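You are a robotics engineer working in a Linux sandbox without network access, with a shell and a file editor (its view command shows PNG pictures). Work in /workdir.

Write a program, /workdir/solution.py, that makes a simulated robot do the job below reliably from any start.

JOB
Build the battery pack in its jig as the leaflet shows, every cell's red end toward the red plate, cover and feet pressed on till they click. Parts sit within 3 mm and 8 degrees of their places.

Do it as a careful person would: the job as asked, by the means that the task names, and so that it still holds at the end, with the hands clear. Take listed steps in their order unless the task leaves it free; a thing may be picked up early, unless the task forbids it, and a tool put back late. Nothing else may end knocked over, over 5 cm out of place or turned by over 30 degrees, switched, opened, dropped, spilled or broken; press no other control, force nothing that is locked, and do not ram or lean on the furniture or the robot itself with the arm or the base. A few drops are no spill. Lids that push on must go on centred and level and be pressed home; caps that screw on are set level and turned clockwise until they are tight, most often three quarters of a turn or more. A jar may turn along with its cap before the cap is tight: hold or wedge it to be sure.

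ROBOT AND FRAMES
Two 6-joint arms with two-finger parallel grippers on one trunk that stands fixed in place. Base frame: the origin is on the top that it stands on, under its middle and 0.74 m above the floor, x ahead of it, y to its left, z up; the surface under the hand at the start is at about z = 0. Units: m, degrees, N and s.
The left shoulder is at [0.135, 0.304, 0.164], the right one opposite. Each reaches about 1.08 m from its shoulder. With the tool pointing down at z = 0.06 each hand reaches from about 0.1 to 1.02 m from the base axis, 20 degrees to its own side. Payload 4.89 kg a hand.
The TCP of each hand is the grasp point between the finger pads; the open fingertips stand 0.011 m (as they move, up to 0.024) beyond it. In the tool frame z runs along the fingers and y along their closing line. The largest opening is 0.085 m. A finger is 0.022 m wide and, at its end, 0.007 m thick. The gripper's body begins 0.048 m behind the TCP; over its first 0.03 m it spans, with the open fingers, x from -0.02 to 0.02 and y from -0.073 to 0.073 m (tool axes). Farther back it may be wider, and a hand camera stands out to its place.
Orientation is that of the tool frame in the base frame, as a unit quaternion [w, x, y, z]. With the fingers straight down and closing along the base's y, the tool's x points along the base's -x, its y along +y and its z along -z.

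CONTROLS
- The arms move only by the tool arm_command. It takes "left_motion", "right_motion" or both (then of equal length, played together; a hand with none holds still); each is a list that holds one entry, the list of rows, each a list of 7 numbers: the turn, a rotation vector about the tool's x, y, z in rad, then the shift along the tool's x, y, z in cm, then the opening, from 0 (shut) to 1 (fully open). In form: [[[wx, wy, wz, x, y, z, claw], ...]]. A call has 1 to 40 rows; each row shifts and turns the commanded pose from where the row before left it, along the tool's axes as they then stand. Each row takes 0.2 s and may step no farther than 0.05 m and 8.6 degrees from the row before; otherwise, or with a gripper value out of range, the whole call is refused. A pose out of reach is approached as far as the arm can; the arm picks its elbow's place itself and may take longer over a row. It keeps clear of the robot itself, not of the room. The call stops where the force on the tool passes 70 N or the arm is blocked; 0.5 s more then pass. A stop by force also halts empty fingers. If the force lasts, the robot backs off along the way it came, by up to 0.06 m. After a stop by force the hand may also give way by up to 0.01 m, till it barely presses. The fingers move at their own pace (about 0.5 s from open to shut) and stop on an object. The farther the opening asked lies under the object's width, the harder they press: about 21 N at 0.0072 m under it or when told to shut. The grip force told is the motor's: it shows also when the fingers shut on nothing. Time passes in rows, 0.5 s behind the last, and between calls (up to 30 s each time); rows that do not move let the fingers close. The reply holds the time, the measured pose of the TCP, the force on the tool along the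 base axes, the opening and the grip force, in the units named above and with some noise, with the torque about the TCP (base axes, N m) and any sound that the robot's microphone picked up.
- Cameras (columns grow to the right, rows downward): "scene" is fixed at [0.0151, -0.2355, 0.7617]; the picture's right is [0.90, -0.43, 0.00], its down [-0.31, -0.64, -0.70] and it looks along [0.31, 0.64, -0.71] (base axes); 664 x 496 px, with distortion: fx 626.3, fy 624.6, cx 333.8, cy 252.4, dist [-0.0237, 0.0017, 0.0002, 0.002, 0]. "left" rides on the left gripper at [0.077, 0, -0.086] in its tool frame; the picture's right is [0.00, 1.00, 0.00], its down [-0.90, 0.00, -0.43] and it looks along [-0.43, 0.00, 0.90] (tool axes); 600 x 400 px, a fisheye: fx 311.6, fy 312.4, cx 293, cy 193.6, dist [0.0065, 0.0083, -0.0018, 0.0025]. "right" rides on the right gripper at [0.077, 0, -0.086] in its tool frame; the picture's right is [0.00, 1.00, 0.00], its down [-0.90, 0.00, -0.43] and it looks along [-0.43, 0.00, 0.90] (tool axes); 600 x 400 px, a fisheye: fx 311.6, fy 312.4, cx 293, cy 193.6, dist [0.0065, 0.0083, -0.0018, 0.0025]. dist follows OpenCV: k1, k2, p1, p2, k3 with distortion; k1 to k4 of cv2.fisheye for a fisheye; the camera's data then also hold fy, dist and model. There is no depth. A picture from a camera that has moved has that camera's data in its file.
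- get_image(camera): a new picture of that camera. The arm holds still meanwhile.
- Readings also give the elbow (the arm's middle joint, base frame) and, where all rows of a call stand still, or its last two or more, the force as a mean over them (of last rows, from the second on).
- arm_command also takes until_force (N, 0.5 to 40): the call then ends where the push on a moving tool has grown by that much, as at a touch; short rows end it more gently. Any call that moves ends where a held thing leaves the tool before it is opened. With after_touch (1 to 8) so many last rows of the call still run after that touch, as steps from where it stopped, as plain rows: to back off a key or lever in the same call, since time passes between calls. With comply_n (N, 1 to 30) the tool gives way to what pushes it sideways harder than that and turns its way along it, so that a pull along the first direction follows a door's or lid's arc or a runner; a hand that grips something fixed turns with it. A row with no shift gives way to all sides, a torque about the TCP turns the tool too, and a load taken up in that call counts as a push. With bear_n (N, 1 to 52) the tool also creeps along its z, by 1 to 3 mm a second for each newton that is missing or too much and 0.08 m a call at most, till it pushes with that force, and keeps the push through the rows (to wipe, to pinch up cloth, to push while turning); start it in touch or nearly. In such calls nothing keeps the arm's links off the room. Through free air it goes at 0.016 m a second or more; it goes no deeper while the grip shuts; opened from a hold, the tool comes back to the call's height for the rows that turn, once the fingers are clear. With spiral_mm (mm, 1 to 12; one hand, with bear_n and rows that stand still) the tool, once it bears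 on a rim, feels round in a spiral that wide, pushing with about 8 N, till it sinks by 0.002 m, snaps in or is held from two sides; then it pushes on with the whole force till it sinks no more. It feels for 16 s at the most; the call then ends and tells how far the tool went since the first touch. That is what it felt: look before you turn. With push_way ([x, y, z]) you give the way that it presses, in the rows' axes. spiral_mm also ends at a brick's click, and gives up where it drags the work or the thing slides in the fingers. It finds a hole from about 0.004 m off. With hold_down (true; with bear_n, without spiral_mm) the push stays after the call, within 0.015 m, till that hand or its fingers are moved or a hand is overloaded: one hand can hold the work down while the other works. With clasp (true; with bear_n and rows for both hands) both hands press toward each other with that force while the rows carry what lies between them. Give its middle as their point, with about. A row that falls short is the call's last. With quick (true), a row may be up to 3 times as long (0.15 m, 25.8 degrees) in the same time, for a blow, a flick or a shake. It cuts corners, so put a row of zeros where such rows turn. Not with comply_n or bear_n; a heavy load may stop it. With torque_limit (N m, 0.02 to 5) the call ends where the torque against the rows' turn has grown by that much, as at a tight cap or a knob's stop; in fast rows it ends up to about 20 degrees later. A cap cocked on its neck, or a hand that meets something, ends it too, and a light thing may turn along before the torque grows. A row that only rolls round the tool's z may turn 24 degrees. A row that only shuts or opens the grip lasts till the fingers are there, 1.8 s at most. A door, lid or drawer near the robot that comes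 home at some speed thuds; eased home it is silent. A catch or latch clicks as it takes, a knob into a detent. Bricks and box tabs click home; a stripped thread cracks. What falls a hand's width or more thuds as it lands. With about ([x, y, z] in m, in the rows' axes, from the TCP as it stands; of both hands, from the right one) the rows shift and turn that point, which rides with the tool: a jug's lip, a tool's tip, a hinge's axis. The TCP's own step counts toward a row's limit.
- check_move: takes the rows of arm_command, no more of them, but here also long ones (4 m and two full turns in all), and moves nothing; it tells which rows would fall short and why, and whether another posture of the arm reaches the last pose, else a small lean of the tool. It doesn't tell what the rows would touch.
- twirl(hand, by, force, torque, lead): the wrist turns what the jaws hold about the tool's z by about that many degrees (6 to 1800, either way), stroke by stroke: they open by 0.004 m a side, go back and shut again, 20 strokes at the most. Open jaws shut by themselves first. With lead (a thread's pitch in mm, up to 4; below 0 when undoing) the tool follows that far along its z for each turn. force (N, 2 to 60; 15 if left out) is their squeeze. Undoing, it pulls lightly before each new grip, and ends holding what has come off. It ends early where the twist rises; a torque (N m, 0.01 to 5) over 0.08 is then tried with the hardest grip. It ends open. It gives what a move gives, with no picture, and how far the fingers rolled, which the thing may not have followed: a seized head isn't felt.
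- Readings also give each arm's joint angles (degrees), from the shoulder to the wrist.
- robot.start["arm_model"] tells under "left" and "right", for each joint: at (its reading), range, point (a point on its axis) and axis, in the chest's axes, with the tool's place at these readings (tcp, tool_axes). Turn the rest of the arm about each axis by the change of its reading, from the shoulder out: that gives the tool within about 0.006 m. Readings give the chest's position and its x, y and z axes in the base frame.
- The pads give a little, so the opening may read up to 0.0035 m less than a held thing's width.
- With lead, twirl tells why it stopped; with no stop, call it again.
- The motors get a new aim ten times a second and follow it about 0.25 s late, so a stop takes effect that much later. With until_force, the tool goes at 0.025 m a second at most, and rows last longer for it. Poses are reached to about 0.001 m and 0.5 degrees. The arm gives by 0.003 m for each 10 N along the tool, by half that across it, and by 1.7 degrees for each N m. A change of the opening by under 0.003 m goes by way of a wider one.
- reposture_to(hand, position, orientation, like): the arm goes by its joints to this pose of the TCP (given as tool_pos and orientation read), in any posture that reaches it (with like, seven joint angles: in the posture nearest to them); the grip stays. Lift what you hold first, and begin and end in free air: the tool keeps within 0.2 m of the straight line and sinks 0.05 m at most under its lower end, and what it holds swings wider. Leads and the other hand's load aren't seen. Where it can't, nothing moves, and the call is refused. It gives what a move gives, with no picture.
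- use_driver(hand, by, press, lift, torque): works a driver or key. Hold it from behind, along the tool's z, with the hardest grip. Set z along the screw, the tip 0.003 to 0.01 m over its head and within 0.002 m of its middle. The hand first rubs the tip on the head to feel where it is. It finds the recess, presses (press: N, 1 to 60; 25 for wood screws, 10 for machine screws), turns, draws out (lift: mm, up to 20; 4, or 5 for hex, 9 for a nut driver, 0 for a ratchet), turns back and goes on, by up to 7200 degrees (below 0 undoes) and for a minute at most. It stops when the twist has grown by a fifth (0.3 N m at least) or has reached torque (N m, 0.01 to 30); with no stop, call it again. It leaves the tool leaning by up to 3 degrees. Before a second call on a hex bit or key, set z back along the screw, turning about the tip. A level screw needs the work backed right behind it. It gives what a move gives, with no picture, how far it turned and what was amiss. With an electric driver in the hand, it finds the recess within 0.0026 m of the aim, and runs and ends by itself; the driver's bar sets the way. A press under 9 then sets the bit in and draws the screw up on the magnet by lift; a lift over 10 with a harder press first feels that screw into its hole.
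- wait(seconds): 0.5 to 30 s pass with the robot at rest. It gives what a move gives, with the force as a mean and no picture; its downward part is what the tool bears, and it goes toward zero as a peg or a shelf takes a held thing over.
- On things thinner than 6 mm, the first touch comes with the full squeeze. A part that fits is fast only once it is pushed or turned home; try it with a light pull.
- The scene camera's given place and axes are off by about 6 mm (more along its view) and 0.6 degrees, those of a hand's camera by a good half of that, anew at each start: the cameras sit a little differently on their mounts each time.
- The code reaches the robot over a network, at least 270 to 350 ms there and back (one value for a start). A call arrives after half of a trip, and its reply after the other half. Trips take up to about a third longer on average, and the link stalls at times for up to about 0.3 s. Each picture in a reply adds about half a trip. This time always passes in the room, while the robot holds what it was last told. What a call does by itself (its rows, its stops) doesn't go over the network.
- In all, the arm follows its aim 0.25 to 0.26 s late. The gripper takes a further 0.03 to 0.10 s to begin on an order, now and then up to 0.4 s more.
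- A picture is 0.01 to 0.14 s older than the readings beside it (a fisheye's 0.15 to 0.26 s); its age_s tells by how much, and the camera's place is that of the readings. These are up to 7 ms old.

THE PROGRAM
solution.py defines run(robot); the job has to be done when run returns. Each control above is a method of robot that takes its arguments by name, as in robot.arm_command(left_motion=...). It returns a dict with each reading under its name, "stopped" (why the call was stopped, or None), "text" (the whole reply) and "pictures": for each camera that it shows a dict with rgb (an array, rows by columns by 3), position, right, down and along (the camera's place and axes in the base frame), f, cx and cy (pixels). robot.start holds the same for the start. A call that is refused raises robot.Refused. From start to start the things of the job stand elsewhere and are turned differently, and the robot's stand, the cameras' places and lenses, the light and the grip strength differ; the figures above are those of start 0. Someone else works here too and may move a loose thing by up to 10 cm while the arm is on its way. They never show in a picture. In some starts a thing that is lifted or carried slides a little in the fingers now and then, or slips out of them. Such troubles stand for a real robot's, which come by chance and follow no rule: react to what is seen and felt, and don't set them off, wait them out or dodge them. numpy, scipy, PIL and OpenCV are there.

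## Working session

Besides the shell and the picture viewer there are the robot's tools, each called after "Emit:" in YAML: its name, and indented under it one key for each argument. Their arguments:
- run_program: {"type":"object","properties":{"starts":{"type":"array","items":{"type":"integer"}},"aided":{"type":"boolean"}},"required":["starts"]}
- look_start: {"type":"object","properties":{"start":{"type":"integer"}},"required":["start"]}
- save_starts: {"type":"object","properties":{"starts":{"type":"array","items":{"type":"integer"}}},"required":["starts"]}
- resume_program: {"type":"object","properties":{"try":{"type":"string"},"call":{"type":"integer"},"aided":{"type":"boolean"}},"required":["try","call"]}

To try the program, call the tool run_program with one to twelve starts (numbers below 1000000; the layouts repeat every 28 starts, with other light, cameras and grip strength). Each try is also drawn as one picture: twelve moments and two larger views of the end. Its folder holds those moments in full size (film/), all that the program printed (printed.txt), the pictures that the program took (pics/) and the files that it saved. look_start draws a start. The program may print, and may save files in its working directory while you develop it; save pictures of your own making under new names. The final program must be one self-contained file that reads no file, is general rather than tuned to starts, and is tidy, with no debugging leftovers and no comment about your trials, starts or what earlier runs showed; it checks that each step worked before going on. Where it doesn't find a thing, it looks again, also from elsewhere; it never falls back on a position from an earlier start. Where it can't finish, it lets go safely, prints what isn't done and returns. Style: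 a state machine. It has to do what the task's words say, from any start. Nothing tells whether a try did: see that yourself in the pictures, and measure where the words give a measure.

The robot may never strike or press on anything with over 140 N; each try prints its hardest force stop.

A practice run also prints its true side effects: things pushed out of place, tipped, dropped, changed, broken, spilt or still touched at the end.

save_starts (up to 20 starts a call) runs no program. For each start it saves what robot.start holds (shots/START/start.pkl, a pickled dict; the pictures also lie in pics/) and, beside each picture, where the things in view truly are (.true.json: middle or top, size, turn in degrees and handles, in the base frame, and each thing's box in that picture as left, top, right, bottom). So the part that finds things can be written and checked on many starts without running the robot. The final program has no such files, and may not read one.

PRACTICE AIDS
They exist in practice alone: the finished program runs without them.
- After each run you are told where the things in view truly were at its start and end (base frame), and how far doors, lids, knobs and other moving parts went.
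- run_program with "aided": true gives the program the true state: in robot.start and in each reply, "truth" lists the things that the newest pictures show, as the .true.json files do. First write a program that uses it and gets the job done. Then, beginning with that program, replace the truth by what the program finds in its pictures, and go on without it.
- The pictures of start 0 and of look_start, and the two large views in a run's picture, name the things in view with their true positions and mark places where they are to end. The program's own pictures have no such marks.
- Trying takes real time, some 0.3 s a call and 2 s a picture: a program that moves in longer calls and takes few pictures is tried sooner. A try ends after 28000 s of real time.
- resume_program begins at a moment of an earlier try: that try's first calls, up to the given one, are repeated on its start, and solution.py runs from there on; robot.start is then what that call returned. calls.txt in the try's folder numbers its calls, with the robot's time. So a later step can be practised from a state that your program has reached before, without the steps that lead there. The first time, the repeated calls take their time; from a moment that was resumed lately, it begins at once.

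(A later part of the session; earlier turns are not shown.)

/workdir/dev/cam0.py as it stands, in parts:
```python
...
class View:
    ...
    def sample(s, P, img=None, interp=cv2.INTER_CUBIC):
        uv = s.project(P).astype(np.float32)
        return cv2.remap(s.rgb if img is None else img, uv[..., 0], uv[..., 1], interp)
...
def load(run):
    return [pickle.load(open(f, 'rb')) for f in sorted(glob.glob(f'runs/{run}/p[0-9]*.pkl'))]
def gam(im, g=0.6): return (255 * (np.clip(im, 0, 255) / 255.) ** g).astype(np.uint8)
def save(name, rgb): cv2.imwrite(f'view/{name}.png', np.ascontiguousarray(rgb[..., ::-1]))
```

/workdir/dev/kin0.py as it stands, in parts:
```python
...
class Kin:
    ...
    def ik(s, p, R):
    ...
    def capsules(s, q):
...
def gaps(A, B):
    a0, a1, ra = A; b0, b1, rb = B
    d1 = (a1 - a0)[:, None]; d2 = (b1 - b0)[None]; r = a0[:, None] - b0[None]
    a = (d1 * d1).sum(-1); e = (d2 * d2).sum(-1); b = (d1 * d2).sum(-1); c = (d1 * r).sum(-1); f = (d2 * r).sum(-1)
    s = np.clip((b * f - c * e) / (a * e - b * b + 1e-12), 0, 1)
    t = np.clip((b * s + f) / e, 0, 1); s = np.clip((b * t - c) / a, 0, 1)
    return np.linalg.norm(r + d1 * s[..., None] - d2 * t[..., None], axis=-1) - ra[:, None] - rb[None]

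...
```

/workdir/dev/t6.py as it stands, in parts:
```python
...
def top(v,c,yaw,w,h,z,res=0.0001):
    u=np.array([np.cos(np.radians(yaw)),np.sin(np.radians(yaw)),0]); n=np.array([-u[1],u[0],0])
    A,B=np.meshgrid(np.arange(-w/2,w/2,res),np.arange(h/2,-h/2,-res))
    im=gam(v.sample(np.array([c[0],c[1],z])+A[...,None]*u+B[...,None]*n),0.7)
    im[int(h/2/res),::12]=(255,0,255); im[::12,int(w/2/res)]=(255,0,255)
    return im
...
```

View /workdir/start0/pics/000_scene.png

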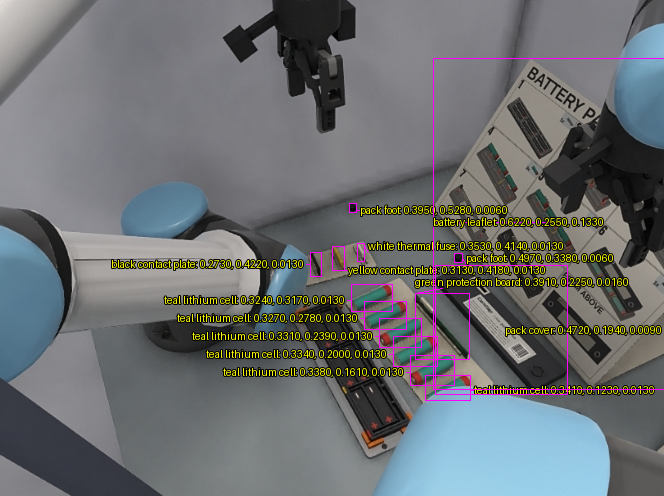

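```bash
cd /workdir; cat dev/t6.py; sed -n '/^def run/,$p' solution.py; ls view shots/0 shots/0/pics; cat shots/0/pics/*scene*.true.json | head -c 5000
```

```text
import sys; sys.path.insert(0,'dev')
from cam0 import *
D=load('006_start0'); cal=np.load('dev/cal006.npy'); V=[View(d['pic'],cal) for d in D]
def face(v,c,yaw,w,h0,h1,res=0.0001,off=0):
    u=np.array([np.cos(np.radians(yaw)),np.sin(np.radians(yaw)),0]); n=np.array([-u[1],u[0],0])
    A,Z=np.meshgrid(np.arange(-w/2,w/2,res),np.arange(h1,h0,-res))
    im=gam(v.sample(np.array([c[0],c[1],0])+n*off+A[...,None]*u+Z[...,None]*[0,0,1]),0.7)
    for z in np.arange(0,h1,0.005): im[int((h1-z)/res)-1,::12]=(255,0,255)
    for a in np.arange(-0.1,0.1,0.005):
        k=int((a+w/2)/res)
        if 0<=k<im.shape[1]: im[:6+6*(abs(a)<1e-6),k]=(255,0,255)
    return im
def top(v,c,yaw,w,h,z,res=0.0001):
    u=np.array([np.cos(np.radians(yaw)),np.sin(np.radians(yaw)),0]); n=np.array([-u[1],u[0],0])
    A,B=np.meshgrid(np.arange(-w/2,w/2,res),np.arange(h/2,-h/2,-res))
    im=gam(v.sample(np.array([c[0],c[1],z])+A[...,None]*u+B[...,None]*n),0.7)
    im[int(h/2/res),::12]=(255,0,255); im[::12,int(w/2/res)]=(255,0,255)
    return im
if __name__=='__main__':
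    r1=np.hstack([face(V[28],(0.194,0.43),84,0.06,0,0.028,off=-0.002),face(V[28],(0.233,0.426),84,0.06,0,0.028,off=-0.002),face(V[29],(0.353,0.414),84,0.06,0,0.028,off=0.002)])
    r2=np.hstack([top(V[28],(0.313,0.418),84,0.06,0.025,0.0225),top(V[27],(0.233,0.426),84,0.06,0.025,0.0225),top(V[28],(0.353,0.414),84,0.06,0.025,0.022)])
    r3=face(V[19],(0.391,0.225),-85,0.18,0,0.032,off=-0.001)
    r4=face(V[22],(0.391,0.225),-85,0.18,0,0.032,off=0.001)
    r5=top(V[20],(0.391,0.225),-85,0.18,0.02,0.024)
    save('a',np.vstack([r[:,:1800] for r in (r1,r2,r3,r4,r5)]))
def run(robot):
    d = Dev(robot)
    d.pgo('right', [0.38, -0.2, 0.3], tool_frame(0))
    d.jgo('left', [30, -15, 50, 35, 90, 30])
    h = 'right'
    A = np.array([0.24, 0.22, 0.08]); R = tool_frame(0)
    d.pgo(h, A, R); d.wait()
    log = []
    def rec(tag):
        log.append((tag, {k: v for k, v in d.last.items() if k not in ('pictures', 'truth')}))
    rec('start')
    for v, n in (([0.02, 0, 0], 20), ([-0.02, 0, 0], 20), ([0, 0.02, 0], 20), ([0, -0.02, 0], 20), ([0, 0, 0.02], 20), ([0, 0, -0.02], 20)):
        for i in range(n):
            d.cmd(h, [[0, 0, 0, *v, 1.]]); rec(('tiny', v))
    for v, n in (([0.02, 0, 0], 10), ([0, 0.02, 0], 10), ([0, 0, 0.02], 10)):
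        for i in range(n):
            d.cmd(h, [[0, 0, 0, *v, 1.]], until_force=10); rec(('force', v))
    for i in range(4):
        for s in (1, -1):
            d.cmd(h, [[0, 0, 0, 0, 0, -3 * s, 1.]]); rec(('big', [0, 0, -3 * s]))
    for i in range(4):
        for s in (1, -1):
            d.cmd(h, [[0, 0, 0, 0, -3 * s, 0, 1.]] * 3); rec(('big', [0, -9 * s, 0]))
    pickle.dump(log, open('log.pkl', 'wb'))
    # finger length
    d.pgo(h, [0.15, 0.1, 0.06], tool_frame(0))
    for c in (0., 0.1, 0.25, 0.5, 0.75, 0.85):
        d.go(h, [0.15, 0.1, 0.035], tool_frame(0), claw=c, still=3)
        d.pic(h)
        d.go(h, [0.15, 0.1, 0.005], tool_frame(0), step=0.001, until_force=3)
        r = d.wait(); print('touch', c, r['right_tool_pos'], r['right_mean force'], r['right_gripper_width'])
        d.go(h, [0.15, 0.1, 0.035], tool_frame(0))
    print(d.last['text'])
    rng = np.random.default_rng(2); out = []
    def probe(h, via, a, b, c):
        P = [d.pose(h)] + via + line(a, b, n=36)
        r = robot.check_move(**{h + '_motion': [rows_between(P, c)]})
        out.append((h, P, r['text'], d.q('left'), d.q('right'), c))
    for c in (0.1, 0.55):
        d.pgo(h, [0.33, 0.3, 0.12], tool_frame(90), claw=c)
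        for i in range(70):
            t = rng.uniform(-0.6, 0.4); u = np.array([np.cos(t), np.sin(t), 0])
            R = rot([-u[1], u[0], 0], rng.uniform(-5, 45)) @ rot([1, 0, 0], rng.uniform(0, 20)) @ tool_frame(np.degrees(t) + rng.choice([0, 90, 180]) + rng.uniform(-25, 25)); z = rng.uniform(0.03, 0.06)
            cc = np.array([0.06, 0.42, z])
            probe(h, [], (cc + u * 0.2, R), (cc + u * 0.056, R), c)
    pickle.dump(out, open('probes.pkl', 'wb'))
shots/0:
pics
start.pkl

shots/0/pics:
000_left.json
000_left.png
000_left.true.json
000_right.json
000_right.png
000_right.true.json
000_scene.json
000_scene.png
000_scene.true.json

view:
a.png
b.png
m_left.png
m_right.png
m_scene.png
{"time_s": 0.0, "things": [{"name": "black contact plate", "centre": [0.273, 0.422, 0.013], "size": [0.005, 0.04, 0.018], "yaw": -6.0, "tilt": 0, "foot_top_z": [0.004, 0.023], "box": [310, 252, 321, 276]}, {"name": "blue contact plate", "centre": [0.194, 0.43, 0.013], "size": [0.005, 0.04, 0.018], "yaw": -6.0, "tilt": 0, "foot_top_z": [0.004, 0.023]}, {"name": "yellow contact plate", "centre": [0.313, 0.418, 0.013], "size": [0.005, 0.04, 0.018], "yaw": -6.0, "tilt": 0, "foot_top_z": [0.004, 0.023], "box": [332, 246, 344, 270]}, {"name": "red contact plate", "centre": [0.233, 0.426, 0.013], "size": [0.005, 0.04, 0.018], "yaw": -6.0, "tilt": 0, "foot_top_z": [0.004, 0.023]}, {"name": "green protection board", "centre": [0.391, 0.225, 0.016], "size": [0.13, 0.004, 0.023], "yaw": -85.0, "tilt": 0, "foot_top_z": [0.004, 0.027], "box": [415, 293, 469, 359]}, {"name": "white thermal fuse", "centre": [0.353, 0.414, 0.013], "size": [0.024, 0.004, 0.018], "yaw": -96.0, "tilt": 0, "foot_top_z": [0.004, 0.022], "box": [357, 243, 364, 261]}, {"name": "teal lithium cell", "centre": [0.324, 0.317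, 0.013], "size": [0.065, 0.018, 0.018], "yaw": 5.0, "tilt": 0, "foot_top_z": [0.004, 0.023], "box": [351, 284, 392, 311]}, {"name": "teal lithium cell", "centre": [0.327, 0.278, 0.013], "size": [0.065, 0.018, 0.018], "yaw": 5.0, "tilt": 0, "foot_top_z": [0.004, 0.023], "box": [364, 301, 406, 329]}, {"name": "teal lithium cell", "centre": [0.331, 0.239, 0.013], "size": [0.065, 0.018, 0.018], "yaw": -175.0, "tilt": 0, "foot_top_z": [0.004, 0.023], "box": [379, 318, 421, 347]}, {"name": "teal lithium cell", "centre": [0.334, 0.2, 0.013], "size": [0.065, 0.018, 0.018], "yaw": 5.0, "tilt": 0, "foot_top_z": [0.004, 0.023], "box": [393, 336, 437, 366]}, {"name": "teal lithium cell", "centre": [0.338, 0.161, 0.013], "size": [0.065, 0.018, 0.018], "yaw": -175.0, "tilt": 0, "foot_top_z": [0.004, 0.023], "box": [410, 355, 454, 385]}, {"name": "teal lithium cell", "centre": [0.341, 0.123, 0.013], "size": [0.065, 0.018, 0.018], "yaw": 5.0, "tilt": 0, "foot_top_z": [0.004, 0.023], "box": [425, 375, 470, 400]}, {"name": "pack cover", "centre": [0.472, 0.194, 0.009], "size": [0.236, 0.059, 0.017], "yaw": -86.0, "tilt": 0, "foot_top_z": [0.0, 0.017], "box": [435, 265, 567, 394]}, {"name": "pack foot", "centre": [0.497, 0.338, 0.006], "size": [0.013, 0.013, 0.011], "yaw": -93.0, "tilt": 0, "foot_top_z": [0.0, 0.011], "box": [454, 253, 462, 262]}, {"name": "pack foot", "centre": [0.395, 0.528, 0.006], "size": [0.013, 0.013, 0.011], "yaw": -101.0, "tilt": 0, "foot_top_z": [0.0, 0.011], "box": [349, 203, 356, 212]}, {"name": "battery leaflet", "centre": [0.622, 0.255, 0.133], "size": [0.42, 0.193, 0.265], "yaw": -90.0, "tilt": 0, "foot_top_z": [0.0, 0.265], "box": [433, 58, 675, 389]}]}
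```

```bash
cd /workdir; cat > dev/t9.py <<'E'
import sys; sys.path.insert(0,'dev')
from cam0 import *
D=load('006_start0')
ims=[gam(D[i]['pic']['rgb'],0.7) for i in (1,7,20,23,24,25,26,28,21)]
save('a',np.vstack([np.hstack(ims[i:i+3]) for i in (0,3,6)]))
for i in (1,7,20,23,24,25,26,28,21): print(i,D[i]['state']['right_tool_pos'],D[i]['pic']['position'],D[i]['pic']['along'])
E
python3 dev/t9.py
```

```text
1 [0.2704, 0.2196, 0.052] [0.2269 0.2194 0.1582] [ 0.0976  0.0017 -0.9953]
7 [0.2404, 0.2213, 0.0477] [0.2398 0.1787 0.1537] [ 1.000e-04  9.540e-02 -9.955e-01]
20 [0.4216, 0.2238, 0.057] [0.3781 0.224  0.163 ] [ 0.1001 -0.0024 -0.9949]
23 [0.494, 0.1991, 0.1077] [0.4509 0.1988 0.214 ] [ 0.0944  0.0035 -0.9955]
24 [0.4814, 0.3026, 0.0656] [0.4039 0.3036 0.1507] [ 0.4323 -0.0045 -0.9017]
25 [0.4705, 0.3107, 0.0629] [0.4704 0.2337 0.1481] [-0.0014  0.433  -0.9014]
26 [0.3324, 0.4259, 0.0729] [0.3322 0.3486 0.1581] [-0.0015  0.433  -0.9014]
28 [0.2609, 0.3974, 0.0724] [0.3372 0.3977 0.1578] [-0.4287 -0.0017 -0.9034]
21 [0.3897, 0.2285, 0.0836] [0.3893 0.1518 0.1686] [-5.000e-04  4.290e-01 -9.033e-01]
```

View /workdir/view/a.png

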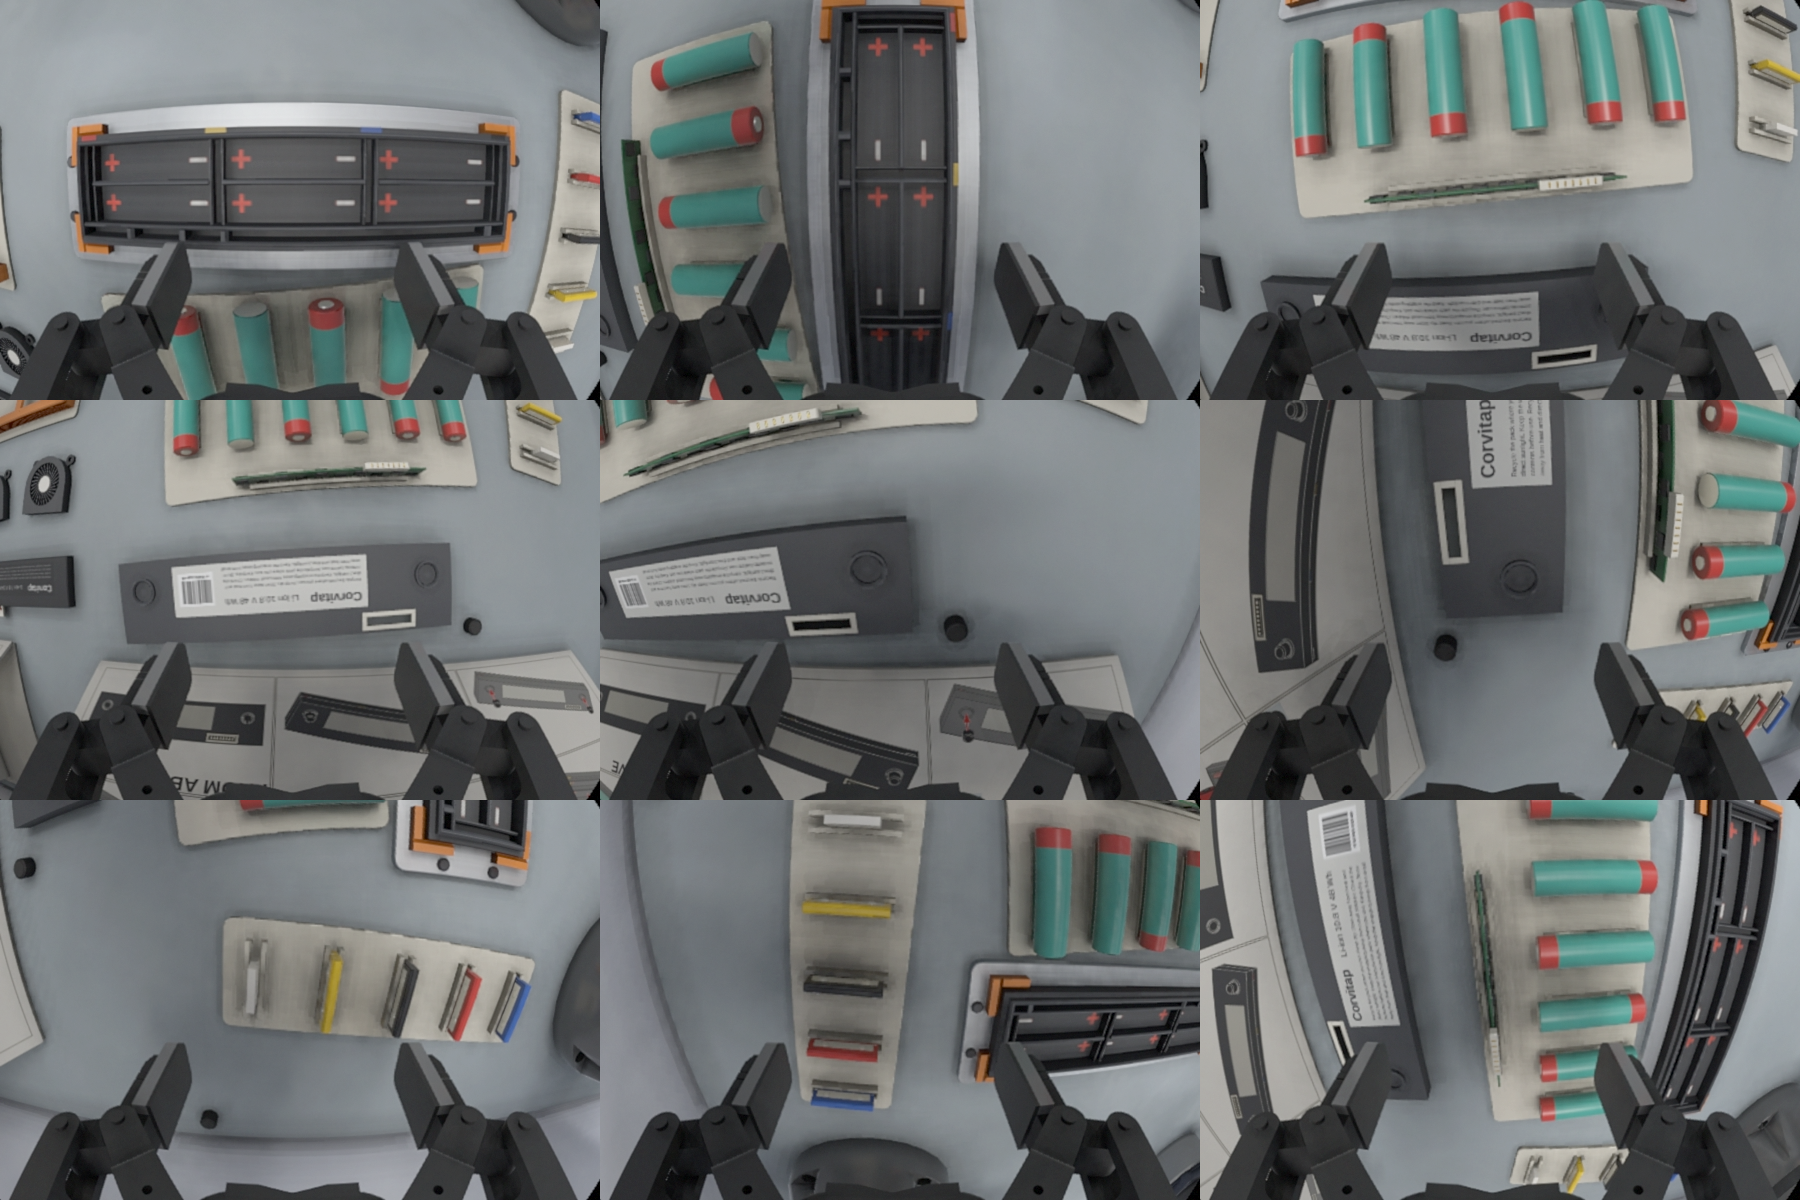

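```bash
cd /workdir; cat > dev/t10.py <<'E'
import sys; sys.path.insert(0,'dev')
from t6 import *
def tp(v,z):
    im=top(v,(0.472,0.194),-86,0.26,0.075,z,res=0.00015)
    return gam(im,0.7)
save('a',np.vstack([tp(V[23],0.014),tp(V[24],0.014),tp(V[25],0.014)]))
# height by matching label between views
def g(v,z,c=(0.472,0.194),w=0.05,h=0.03,a0=-0.02):
    u=np.array([np.cos(np.radians(-86)),np.sin(np.radians(-86)),0]); n=np.array([-u[1],u[0],0])
    A,B=np.meshgrid(np.arange(-w/2,w/2,0.0002)+a0,np.arange(h/2,-h/2,-0.0002))
    im=v.sample(np.array([c[0],c[1],z])+A[...,None]*u+B[...,None]*n).astype(np.float32).mean(-1); im-=cv2.GaussianBlur(im,(0,0),15); return im/im.std()
for z in np.arange(0.010,0.019,0.0005):
    a=[g(V[i],z,w=0.05,h=0.05,a0=-0.045) for i in (23,24,25)]
    b=[g(V[i],z,w=0.024,h=0.024,a0=-0.096) for i in (23,24,25)]
    print(round(z*1000,1),[(x[i]*x[j]).mean().round(3) for x in (a,b) for i,j in((0,1),(0,2),(1,2))])
E
python3 dev/t10.py
```

```text
10.0 [np.float32(0.436), np.float32(0.705), np.float32(0.186), np.float32(0.355), np.float32(0.546), np.float32(0.302)]
10.5 [np.float32(0.538), np.float32(0.744), np.float32(0.314), np.float32(0.364), np.float32(0.571), np.float32(0.311)]
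11.0 [np.float32(0.647), np.float32(0.781), np.float32(0.469), np.float32(0.331), np.float32(0.595), np.float32(0.236)]
11.5 [np.float32(0.762), np.float32(0.816), np.float32(0.638), np.float32(0.273), np.float32(0.619), np.float32(0.126)]
12.0 [np.float32(0.867), np.float32(0.848), np.float32(0.793), np.float32(0.219), np.float32(0.642), np.float32(0.051)]
12.5 [np.float32(0.943), np.float32(0.876), np.float32(0.903), np.float32(0.184), np.float32(0.664), np.float32(0.039)]
13.0 [np.float32(0.968), np.float32(0.9), np.float32(0.942), np.float32(0.165), np.float32(0.683), np.float32(0.066)]
13.5 [np.float32(0.933), np.float32(0.919), np.float32(0.905), np.float32(0.154), np.float32(0.698), np.float32(0.096)]
14.0 [np.float32(0.845), np.float32(0.933), np.float32(0.809), np.float32(0.138), np.float32(0.71), np.float32(0.108)]
14.5 [np.float32(0.724), np.float32(0.941), np.float32(0.677), np.float32(0.13), np.float32(0.718), np.float32(0.11)]
15.0 [np.float32(0.592), np.float32(0.944), np.float32(0.537), np.float32(0.13), np.float32(0.724), np.float32(0.123)]
15.5 [np.float32(0.463), np.float32(0.942), np.float32(0.403), np.float32(0.139), np.float32(0.727), np.float32(0.14)]
16.0 [np.float32(0.339), np.float32(0.934), np.float32(0.279), np.float32(0.144), np.float32(0.73), np.float32(0.142)]
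16.5 [np.float32(0.218), np.float32(0.921), np.float32(0.164), np.float32(0.135), np.float32(0.733), np.float32(0.117)]
17.0 [np.float32(0.098), np.float32(0.904), np.float32(0.055), np.float32(0.111), np.float32(0.735), np.float32(0.077)]
17.5 [np.float32(-0.014), np.float32(0.883), np.float32(-0.046), np.float32(0.082), np.float32(0.736), np.float32(0.046)]
18.0 [np.float32(-0.113), np.float32(0.858), np.float32(-0.134), np.float32(0.06), np.float32(0.737), np.float32(0.033)]
18.5 [np.float32(-0.193), np.float32(0.831), np.float32(-0.203), np.float32(0.045), np.float32(0.736), np.float32(0.032)]
```

View /workdir/view/a.png

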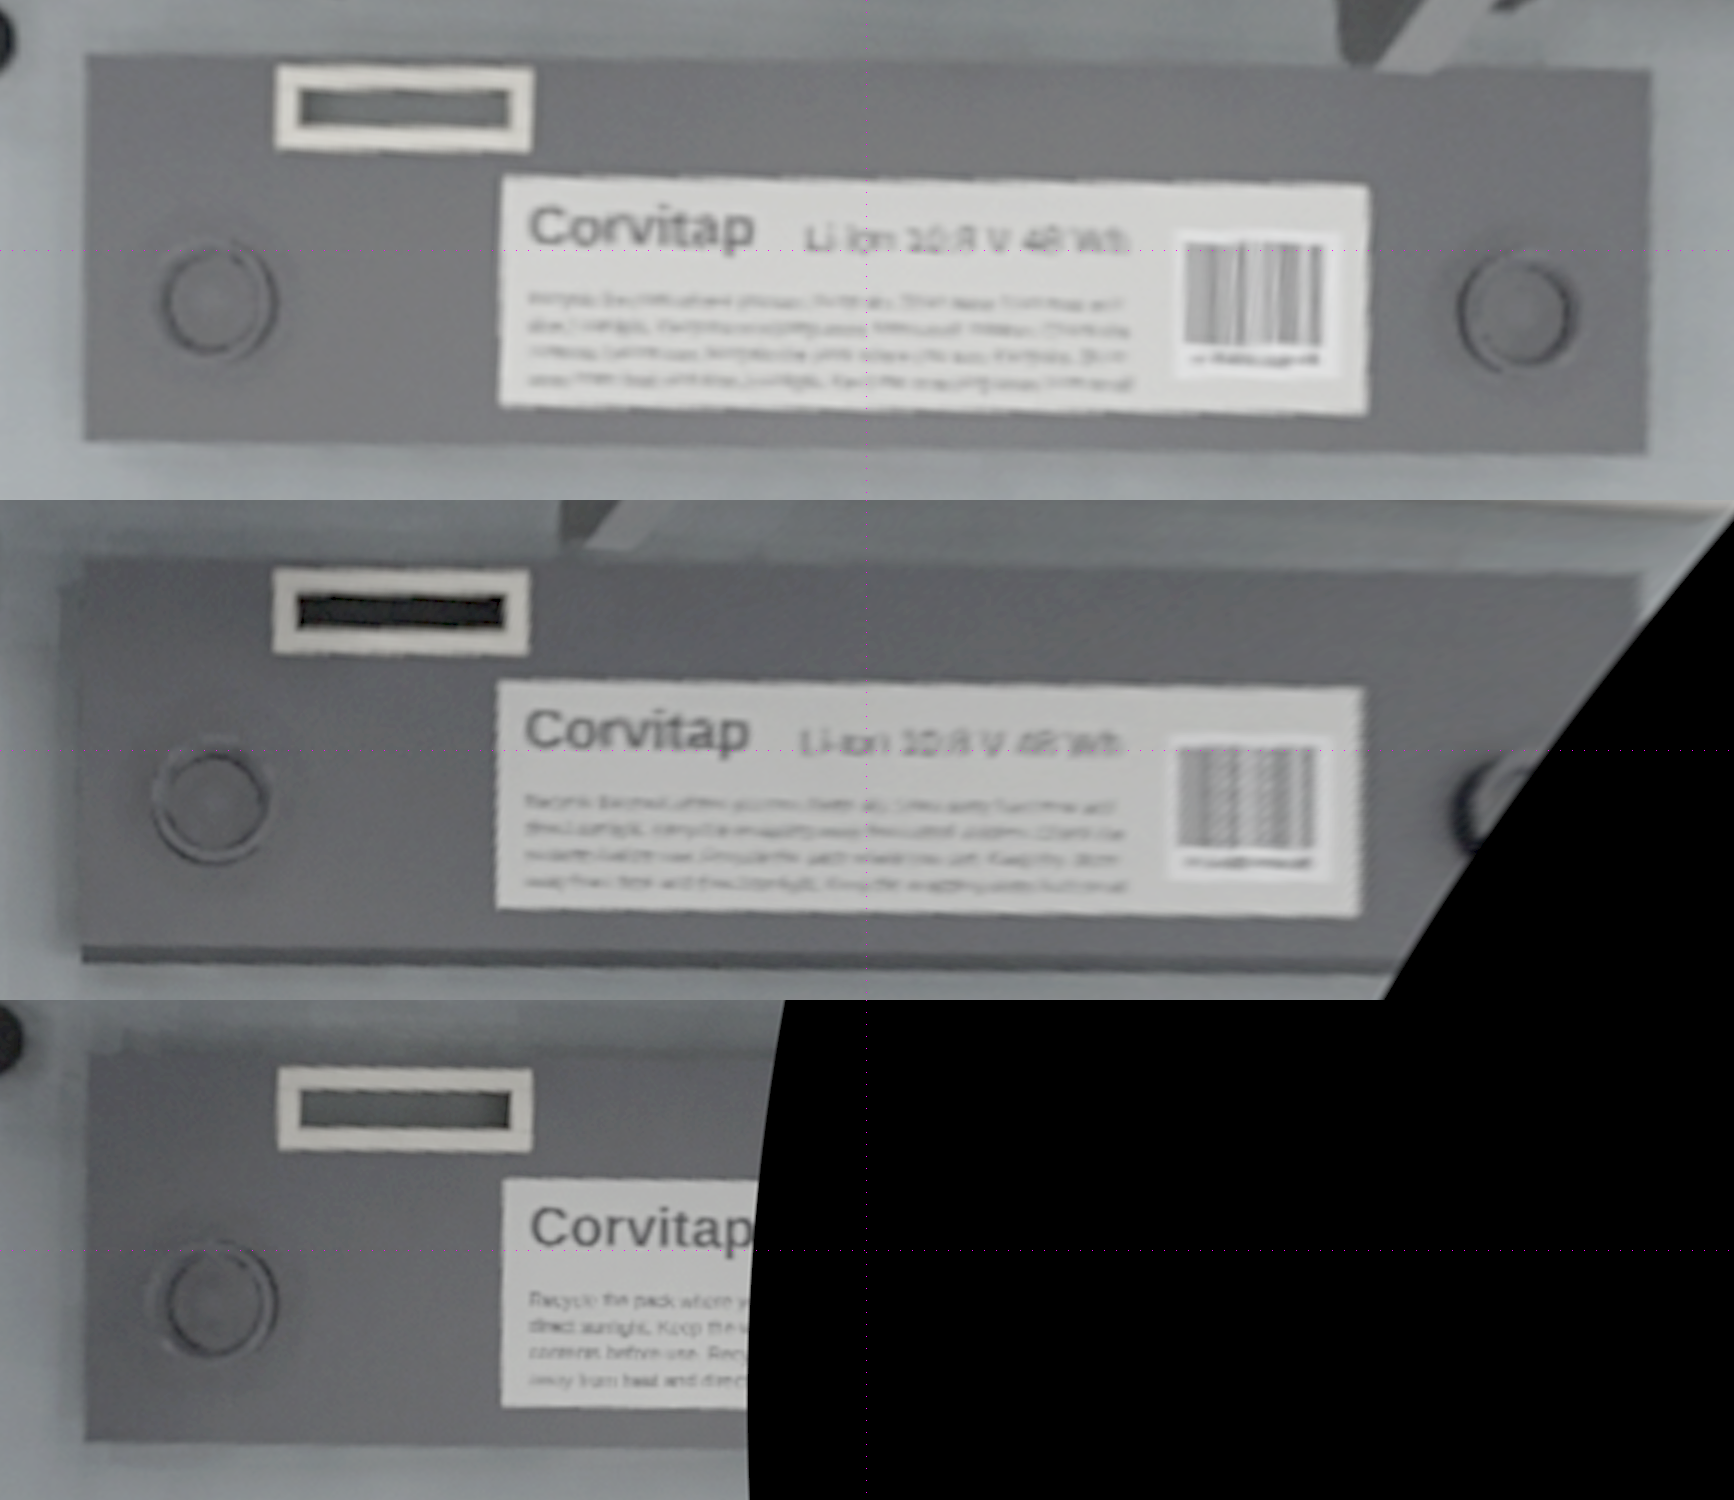

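```bash
cd /workdir; cat > dev/t10.py <<'E'
import sys; sys.path.insert(0,'dev')
from t6 import *
C=np.array([0.4718,0.194]); yaw=-86.48
u=np.array([np.cos(np.radians(yaw)),np.sin(np.radians(yaw)),0]); n=np.array([-u[1],u[0],0])
def edge(v,axis,at,lo,hi,z,w=0.002):
    t=np.arange(-w,w,0.00005); A,B=np.meshgrid(at+t,np.linspace(lo,hi,30))
    if axis=='n': A,B=B,A
    p=v.sample(np.array([*C,z])+A[...,None]*u+B[...,None]*n,v.rgb.astype(np.float32).mean(-1)).mean(0)
    g=abs(np.gradient(cv2.GaussianBlur(p[None],(0,0),4)[0])); g=np.clip(g-g.max()*0.5,0,None); return round(float(at+(g*t).sum()/g.sum())*1000,2)
for i in (23,24,25):
    v=V[i]; z=0.013
    print(i,'label',edge(v,'u',-0.055,-0.02,0.008,z),edge(v,'u',0.075,-0.02,0.008,z),edge(v,'n',0.0105,-0.05,-0.025,z),edge(v,'n',0.0105,0.04,0.07,z),edge(v,'n',-0.024,-0.05,-0.025,z),edge(v,'n',-0.024,0.04,0.07,z))
    print('   win',edge(v,'u',-0.0888,0.017,0.025,z,0.0015),edge(v,'u',-0.0853,0.019,0.023,z,0.0015),edge(v,'u',-0.0537,0.019,0.023,z,0.0015),edge(v,'u',-0.0502,0.017,0.025,z,0.0015),[edge(v,'n',a,-0.083,-0.056,z,0.0015) for a in (0.0148,0.018,0.0238,0.0272)])
    print('   out',edge(v,'u',-0.1178,-0.02,0.02,z),edge(v,'u',0.1178,-0.02,0.02,z),edge(v,'n',0.029,-0.045,0.0,z),edge(v,'n',-0.029,-0.045,0.0,z))
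def ring(v,a,z):
    c=C+u[:2]*a+n[:2]*-0.008
    im=top(v,c,yaw,0.03,0.03,z,res=0.0001).astype(np.float32); im=np.clip((im-np.median(im))*5+128,0,255).astype(np.uint8)
    for r in (70,90): cv2.circle(im,(150,150),r,(255,255,0),1)
    return im
save('a',np.vstack([np.hstack([ring(V[i],a,z) for i,a in ((23,-0.098),(24,-0.098),(25,-0.098),(23,0.098),(22,-0.098),(22,0.098))]) for z in (0.013,0.015,0.017)]))
E
python3 dev/t10.py
cat > dev/t11.py <<'E'
import sys; sys.path.insert(0,'dev')
from kin0 import *
st=pickle.load(open('shots/0/start.pkl','rb')); K={h:Kin(st,h) for h in ('left','right')}
names='base sh bulge upper elbow fore w1 w2 w3 grip cam knuck fing'.split()
from collections import defaultdict
res=defaultdict(list)
for h,P,text,ql,qr,c in pickle.load(open('runs/007_start0/probes.pkl','rb')):
    m=re.search(r'\(row (\d+): (.*?);',text)
    if not m: print('free',text[:60]); continue
    i=int(m.group(1)); p=P[i]; q=K[h].ik(*p)
    G=gaps(K[h].capsules(q),K['left'].capsules(ql)); a,b=np.unravel_index(G.argmin(),G.shape)
    res[(c,m.group(2)[-9:],names[a],names[b])].append((round(G.min()*1000),round(np.hypot(*(p[0][:2]-[0.06,0.42]))*1000),round(np.degrees(np.arccos(-p[1][2,2])))))
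for k,v in res.items(): print(k,sorted(v))
E
python3 dev/t11.py
```

```text
23 label -55.09 75.46 10.83 10.74 -23.56 -23.61
   win -89.13 -85.96 -53.8 -50.7 [14.96, 18.14, 24.14, 27.26]
   out -118.16 118.2 28.98 -29.69
24 label -54.93 75.28 10.66 10.53 -23.6 -23.73
   win -88.85 -85.66 -53.82 -50.57 [14.81, 18.09, 23.83, 27.08]
   out -118.87 116.86 29.06 -29.9
25 label -54.72 nan 10.51 nan -23.79 nan
   win -88.82 -85.66 -53.68 -50.52 [14.8, 17.89, 23.93, 27.01]
   out -117.95 nan 30.34 -30.04/workdir/dev/t10.py:9: RuntimeWarning: invalid value encountered in scalar divide
  g=abs(np.gradient(cv2.GaussianBlur(p[None],(0,0),4)[0])); g=np.clip(g-g.max()*0.5,0,None); return round(float(at+(g*t).sum()/g.sum())*1000,2)
AttributeError: 'NoneType' object has no attribute 'radians'

The above exception was the direct cause of the following exception:

Traceback (most recent call last):
  File "/workdir/dev/t11.py", line 11, in <module>
    G=gaps(K[h].capsules(q),K['left'].capsules(ql)); a,b=np.unravel_index(G.argmin(),G.shape)
           ~~~~~~~~~~~~~^^^
  File "/workdir/dev/kin0.py", line 48, in capsules
    e, n, u, f, w, z = s.chain(q); p, R = s.fk(q); B = s.base
                       ~~~~~~~^^^
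  File "/workdir/dev/kin0.py", line 20, in chain
    a = np.radians(q); phi = s.sign * a[0]
TypeError: loop of ufunc does not support argument 0 of type NoneType which has no callable radians method
```

View /workdir/view/a.png

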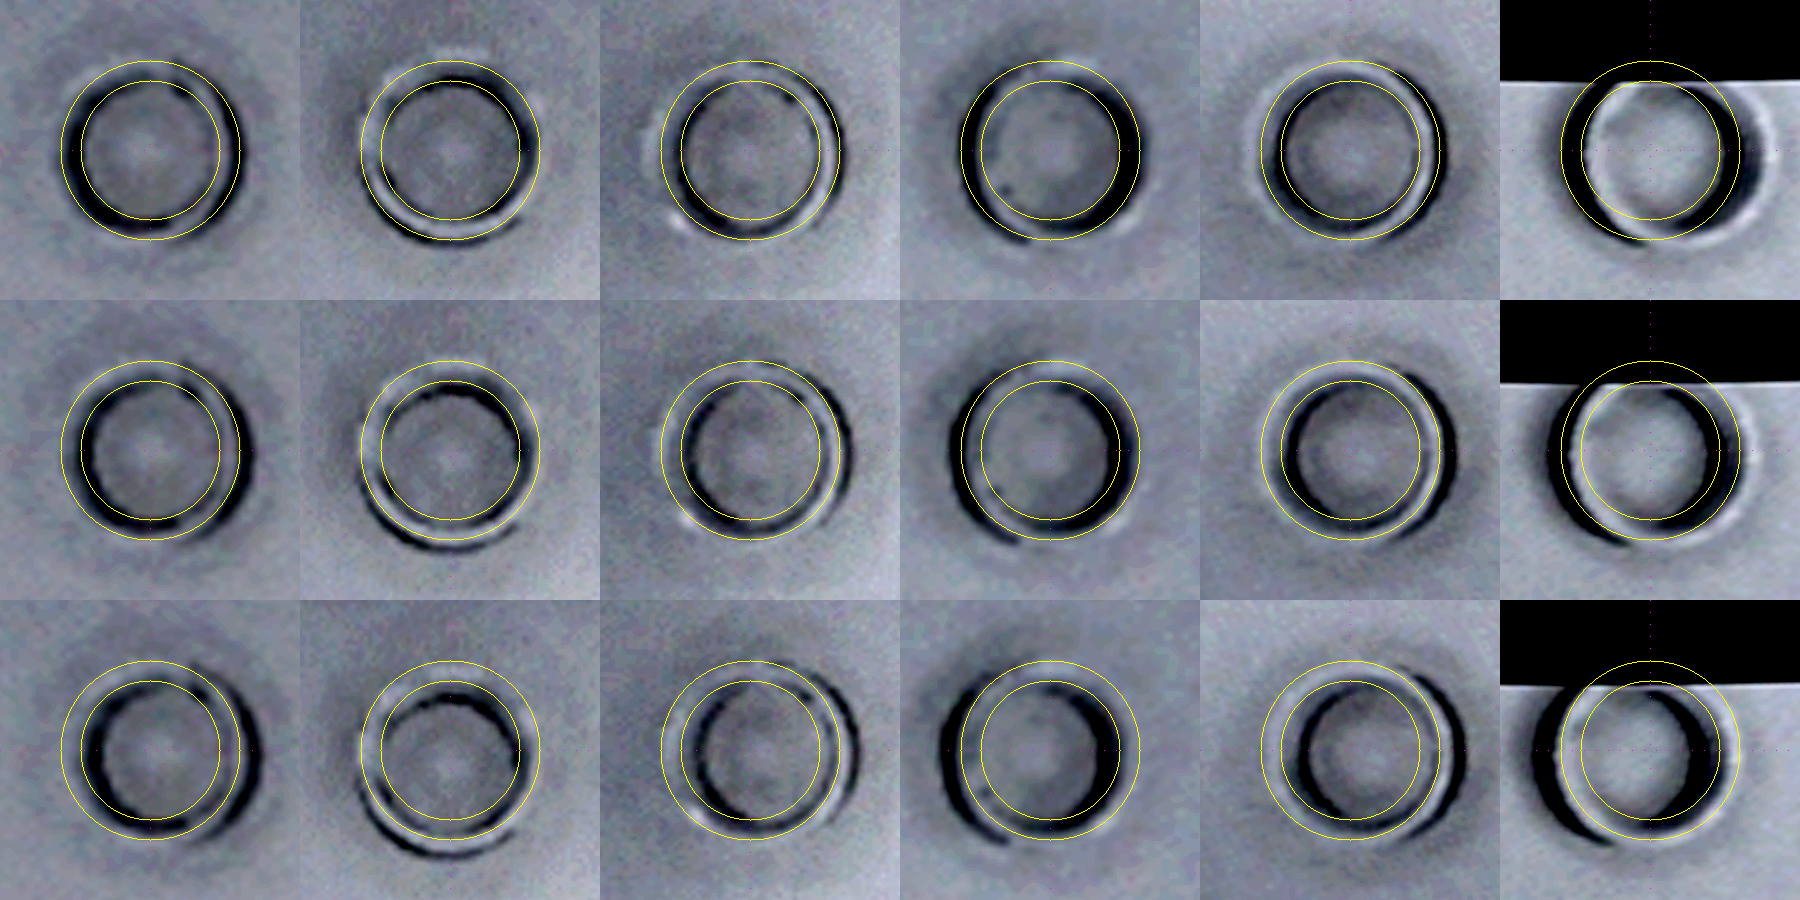

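```bash
cd /workdir; sed -i 's/    G=gaps(K\[h\].capsules(q),K\[.left.\].capsules(ql)); a,b/    if q is None: print("noik",i,m.group(2)); continue\n&/' dev/t11.py; python3 dev/t11.py; python3 - <<'E'
import pickle,numpy as np
for s in range(28):
    st=pickle.load(open(f'shots/{s}/start.pkl','rb'))
    if s==0: print(st['arm_model']['left']['range'],st['arm_model']['right']['range'], st.keys())
    print(s,st['left_tool_pos'],st['right_tool_pos'],st['left_joint angles'],st['right_joint angles'][::6],st['chest position'])
E
cat dev/t8.py
```

```text
noik 1 joint 3 at its end (1 is at the shoulder)
noik 1 joint 3 at its end (1 is at the shoulder)
noik 1 joint 3 at its end (1 is at the shoulder)
noik 1 joint 3 at its end (1 is at the shoulder)
noik 1 joint 3 at its end (1 is at the shoulder)
noik 1 joint 3 at its end (1 is at the shoulder)
noik 1 joint 3 at its end (1 is at the shoulder)
noik 1 joint 3 at its end (1 is at the shoulder)
noik 1 joint 3 at its end (1 is at the shoulder)
noik 1 joint 3 at its end (1 is at the shoulder)
noik 1 joint 3 at its end (1 is at the shoulder)
noik 1 joint 3 at its end (1 is at the shoulder)
noik 1 joint 3 at its end (1 is at the shoulder)
(0.1, 'other arm', 'knuck', 'sh') [(1, 124, 14), (2, 136, 5), (4, 124, 22), (5, 124, 22)]
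(0.1, 'other arm', 'cam', 'sh') [(5, 120, 25), (6, 132, 20), (8, 116, 29), (9, 160, 19), (10, 148, 15), (11, 132, 20), (12, 132, 24), (12, 152, 13), (13, 176, 8), (13, 180, 12), (14, 152, 13), (15, 176, 5), (16, 164, 7)]
(0.1, "ot's body", 'fing', 'base') [(15, 108, 30), (17, 108, 25), (20, 112, 17), (22, 116, 46), (23, 116, 34), (23, 116, 44), (24, 116, 18), (25, 120, 52), (26, 120, 43), (27, 120, 44), (28, 120, 30), (31, 124, 47)]
(0.1, "ot's body", 'knuck', 'sh') [(-1, 112, 24), (1, 128, 7), (4, 124, 15), (6, 124, 10), (7, 120, 25), (8, 112, 29), (9, 112, 26), (12, 124, 24), (17, 116, 33), (19, 112, 42), (20, 124, 31), (25, 120, 42), (29, 124, 36), (30, 124, 44), (34, 128, 43)]
(0.1, 'other arm', 'grip', 'sh') [(28, 120, 17), (32, 128, 5), (32, 136, 9), (32, 140, 20), (33, 132, 4), (34, 128, 6), (34, 128, 15)]
(0.1, "ot's body", 'cam', 'sh') [(15, 112, 35), (21, 116, 32)]
(0.1, "ot's body", 'knuck', 'base') [(-2, 132, 15), (5, 136, 19), (7, 144, 9), (9, 152, 11), (10, 124, 19), (11, 156, 19)]
(0.1, 'other arm', 'cam', 'bulge') [(12, 156, 12)]
(0.1, 'other arm', 'knuck', 'base') [(3, 136, 3)]
(0.1, 'other arm', 'fing', 'base') [(20, 112, 15), (24, 116, 19)]
(0.55, 'other arm', 'grip', 'sh') [(26, 132, 19), (27, 120, 7), (29, 128, 16), (30, 136, 5), (31, 124, 6), (31, 132, 3), (32, 136, 14)]
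(0.55, "ot's body", 'knuck', 'sh') [(13, 136, 20), (15, 132, 25), (17, 136, 19), (17, 136, 24), (18, 128, 29), (19, 140, 17), (21, 128, 30), (35, 136, 37)]
(0.55, 'other arm', 'cam', 'sh') [(7, 124, 26), (8, 116, 28), (10, 116, 31), (10, 124, 27), (11, 144, 19), (11, 172, 3), (11, 176, 9), (13, 172, 12), (13, 172, 13), (14, 160, 14), (15, 164, 14), (16, 160, 11), (18, 172, 6)]
(0.55, "ot's body", 'fing', 'base') [(15, 108, 22), (15, 108, 27), (17, 112, 51), (20, 112, 16), (20, 112, 23), (21, 112, 17), (22, 116, 39), (22, 116, 48), (23, 116, 28), (23, 116, 34), (24, 116, 43), (24, 116, 45), (25, 116, 21), (26, 120, 36), (26, 120, 42), (26, 120, 49), (27, 120, 28), (30, 124, 42), (31, 124, 29), (32, 124, 28), (32, 124, 38), (34, 128, 44), (35, 128, 43), (42, 136, 49)]
(0.55, "ot's body", 'knuck', 'base') [(12, 140, 8), (13, 148, 13), (18, 156, 18), (21, 148, 12), (21, 156, 4), (22, 124, 29), (23, 144, 17), (31, 140, 31)]
(0.55, 'other arm', 'fing', 'base') [(20, 112, 16), (25, 116, 12), (34, 124, 12)]
(0.55, "ot's body", 'cam', 'sh') [(22, 116, 35)]
[[-170.0, 170.0], [-95.0, 112.0], [0.0, 0.0], [2.0, 164.0], [-66.0, 273.0], [-170.0, 170.0], [-175.0, 175.0]] [[-170.0, 170.0], [-95.0, 112.0], [0.0, 0.0], [2.0, 164.0], [-66.0, 273.0], [-170.0, 170.0], [-175.0, 175.0]] dict_keys(['stopped', 'text', 'time', 'left_tool_pos', 'left_orientation', 'left_contact_force', 'left_torque', 'left_gripper_width', 'left_gripper_force', 'left_joint angles', 'left_elbow', 'right_tool_pos', 'right_orientation', 'right_contact_force', 'right_torque', 'right_gripper_width', 'right_gripper_force', 'right_joint angles', 'right_elbow', 'chest position', 'chest axes', 'pictures', 'arm_model'])
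0 [0.2658, 0.3932, 0.3357] [0.4669, 0.0849, 0.3007] [-32.8, -47.4, 0.0, 118.6, 71.2, 90.0, -32.8] [39.2, 39.2] [-0.0001, 0.0001, 0.1641]
1 [0.3879, 0.4053, 0.3191] [0.3865, 0.04, 0.3419] [-21.5, -26.8, 0.0, 114.2, 87.4, 90.0, -21.5] [40.9, 40.9] [-0.0002, 0.0001, 0.1638]
2 [0.3018, 0.3666, 0.3075] [0.4727, 0.0421, 0.2867] [-20.3, -40.9, 0.0, 121.5, 80.5, 90.0, -20.3] [35.7, 35.7] [0.0, 0.0, 0.1639]
3 [0.2643, 0.3944, 0.297] [0.3807, 0.077, 0.3436] [-33.4, -49.5, 0.0, 124.8, 75.4, 90.0, -33.4] [44.0, 44.0] [0.0001, 0.0001, 0.1643]
4 [0.2915, 0.3749, 0.2483] [0.5607, 0.0158, 0.3041] [-23.6, -44.4, 0.0, 131.1, 86.7, 90.0, -23.6] [29.4, 29.4] [-0.0, -0.0001, 0.164]
5 [0.2796, 0.3838, 0.2983] [0.387, 0.0327, 0.3265] [-27.6, -46.0, 0.0, 124.1, 78.1, 90.0, -27.6] [40.3, 40.3] [-0.0001, 0.0, 0.164]
6 [0.3057, 0.3632, 0.2674] [0.4675, 0.0817, 0.3404] [-19.0, -40.7, 0.0, 127.3, 86.6, 90.0, -19.0] [39.0, 38.9] [-0.0001, -0.0001, 0.1641]
7 [0.2591, 0.3977, 0.3047] [0.467, 0.0855, 0.3399] [-35.6, -50.3, 0.0, 123.8, 73.5, 90.0, -35.6] [39.3, 39.2] [0.0001, 0.0, 0.1641]
8 [0.3835, 0.4096, 0.3212] [0.4676, 0.0826, 0.3085] [-22.7, -27.6, 0.0, 114.3, 86.7, 90.0, -22.7] [39.0, 39.0] [-0.0002, 0.0001, 0.1639]
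9 [0.3877, 0.4055, 0.2515] [0.3864, 0.041, 0.3183] [-21.6, -26.4, 0.0, 123.9, 97.5, 90.0, -21.6] [41.0, 41.0] [-0.0002, 0.0001, 0.1641]
10 [0.367, 0.4246, 0.3029] [0.388, 0.0102, 0.3441] [-26.7, -30.5, 0.0, 118.3, 87.9, 90.0, -26.7] [38.3, 38.3] [0.0, -0.0001, 0.1641]
11 [0.3703, 0.4216, 0.3181] [0.3845, 0.0567, 0.3301] [-25.9, -29.8, 0.0, 115.8, 86.0, 90.0, -25.9] [42.3, 42.3] [-0.0001, 0.0001, 0.1639]
12 [0.1651, 0.6784, 0.301] [0.5607, 0.0175, 0.3016] [-96.6, -35.3, 0.0, 120.6, 85.3, 90.0, -96.6] [29.5, 29.6] [-0.0, 0.0001, 0.164]
13 [0.366, 0.425, 0.3501] [0.385, 0.0528, 0.3433] [-26.9, -30.0, 0.0, 111.2, 81.3, 90.0, -26.9] [42.0, 42.0] [-0.0002, -0.0001, 0.1638]
14 [0.3008, 0.3674, 0.3089] [0.4736, 0.0303, 0.2964] [-20.6, -41.1, 0.0, 121.3, 80.2, 90.0, -20.6] [34.8, 34.8] [-0.0001, 0.0001, 0.164]
15 [0.1483, 0.6642, 0.2438] [0.4746, 0.0143, 0.2906] [-101.2, -39.4, 0.0, 130.4, 91.0, 90.0, -101.2] [33.4, 33.4] [-0.0001, 0.0001, 0.164]
16 [0.1414, 0.6592, 0.3096] [0.4746, 0.0189, 0.2771] [-103.3, -39.9, 0.0, 120.9, 81.0, 90.0, -103.2] [33.8, 33.8] [-0.0001, 0.0001, 0.1641]
17 [0.2922, 0.3742, 0.3451] [0.3878, 0.023, 0.3271] [-23.3, -41.6, 0.0, 116.0, 74.4, 90.0, -23.3] [39.4, 39.4] [-0.0001, 0.0, 0.164]
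18 [0.385, 0.4082, 0.3318] [0.4745, 0.0208, 0.2654] [-22.3, -27.2, 0.0, 112.5, 85.3, 90.0, -22.2] [34.0, 34.0] [-0.0, 0.0001, 0.164]
19 [0.2675, 0.3925, 0.2568] [0.5611, 0.0015, 0.2454] [-32.1, -50.1, 0.0, 131.0, 80.9, 90.1, -32.1] [28.3, 28.2] [-0.0002, -0.0001, 0.164]
20 [0.1653, 0.6785, 0.2999] [0.3843, 0.0577, 0.3285] [-96.5, -35.3, 0.0, 120.8, 85.4, 90.0, -96.5] [42.4, 42.4] [0.0, 0.0001, 0.1641]
21 [0.3032, 0.3655, 0.2511] [0.3865, 0.0404, 0.339] [-19.8, -41.5, 0.0, 129.9, 88.4, 90.0, -19.9] [40.9, 40.9] [0.0002, 0.0, 0.1641]
22 [0.3689, 0.4871, 0.2861] [0.4745, 0.0162, 0.2737] [-37.3, -28.9, 0.0, 120.1, 91.1, 90.0, -37.3] [33.6, 33.6] [0.0001, 0.0001, 0.1639]
23 [0.2743, 0.3876, 0.2657] [0.4733, 0.0335, 0.2833] [-29.5, -48.2, 0.0, 129.3, 81.1, 90.0, -29.5] [35.1, 35.0] [-0.0001, -0.0001, 0.1641]
24 [0.3807, 0.4121, 0.3464] [0.561, 0.0078, 0.3057] [-23.3, -27.7, 0.0, 110.6, 83.0, 90.0, -23.3] [28.8, 28.7] [-0.0001, -0.0, 0.164]
25 [0.2786, 0.3842, 0.284] [0.4663, 0.0874, 0.3132] [-27.9, -46.6, 0.0, 126.3, 79.6, 90.0, -27.9] [39.4, 39.4] [0.0001, -0.0001, 0.1641]
26 [0.3681, 0.4237, 0.2665] [0.3874, 0.0272, 0.3444] [-26.5, -30.2, 0.0, 123.6, 93.3, 90.0, -26.5] [39.8, 39.8] [-0.0001, -0.0, 0.164]
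27 [0.2674, 0.3922, 0.3181] [0.3874, 0.0291, 0.324] [-32.2, -47.9, 0.0, 121.4, 73.6, 90.0, -32.2] [40.0, 40.0] [0.0002, 0.0002, 0.1641]
import sys; sys.path.insert(0,'dev')
from kin0 import *
st=pickle.load(open('shots/0/start.pkl','rb')); K=Kin(st,'right')
L=pickle.load(open(sys.argv[1],'rb'))
p0=np.array(L[0][1]['right_tool_pos']); c=np.zeros(3); prev=None
for tag,s in L:
    if tag!='start': c=c+np.array(tag[1])*10*[-1,1,-1]
    p=(np.array(s['right_tool_pos'])-p0)*1000
    if prev is None or np.abs(p-prev).max()>0.25 or tag[0]=='big':
        e=np.array(s['right_elbow'])-K.base
        print(tag[0],c.round(1),p.round(1),'err',(p-c).round(1),s['right_orientation'],np.array(s['right_joint angles'])[[0,1,3,4,5,6]],np.round(s['right_elbow'],4)); prev=p
```

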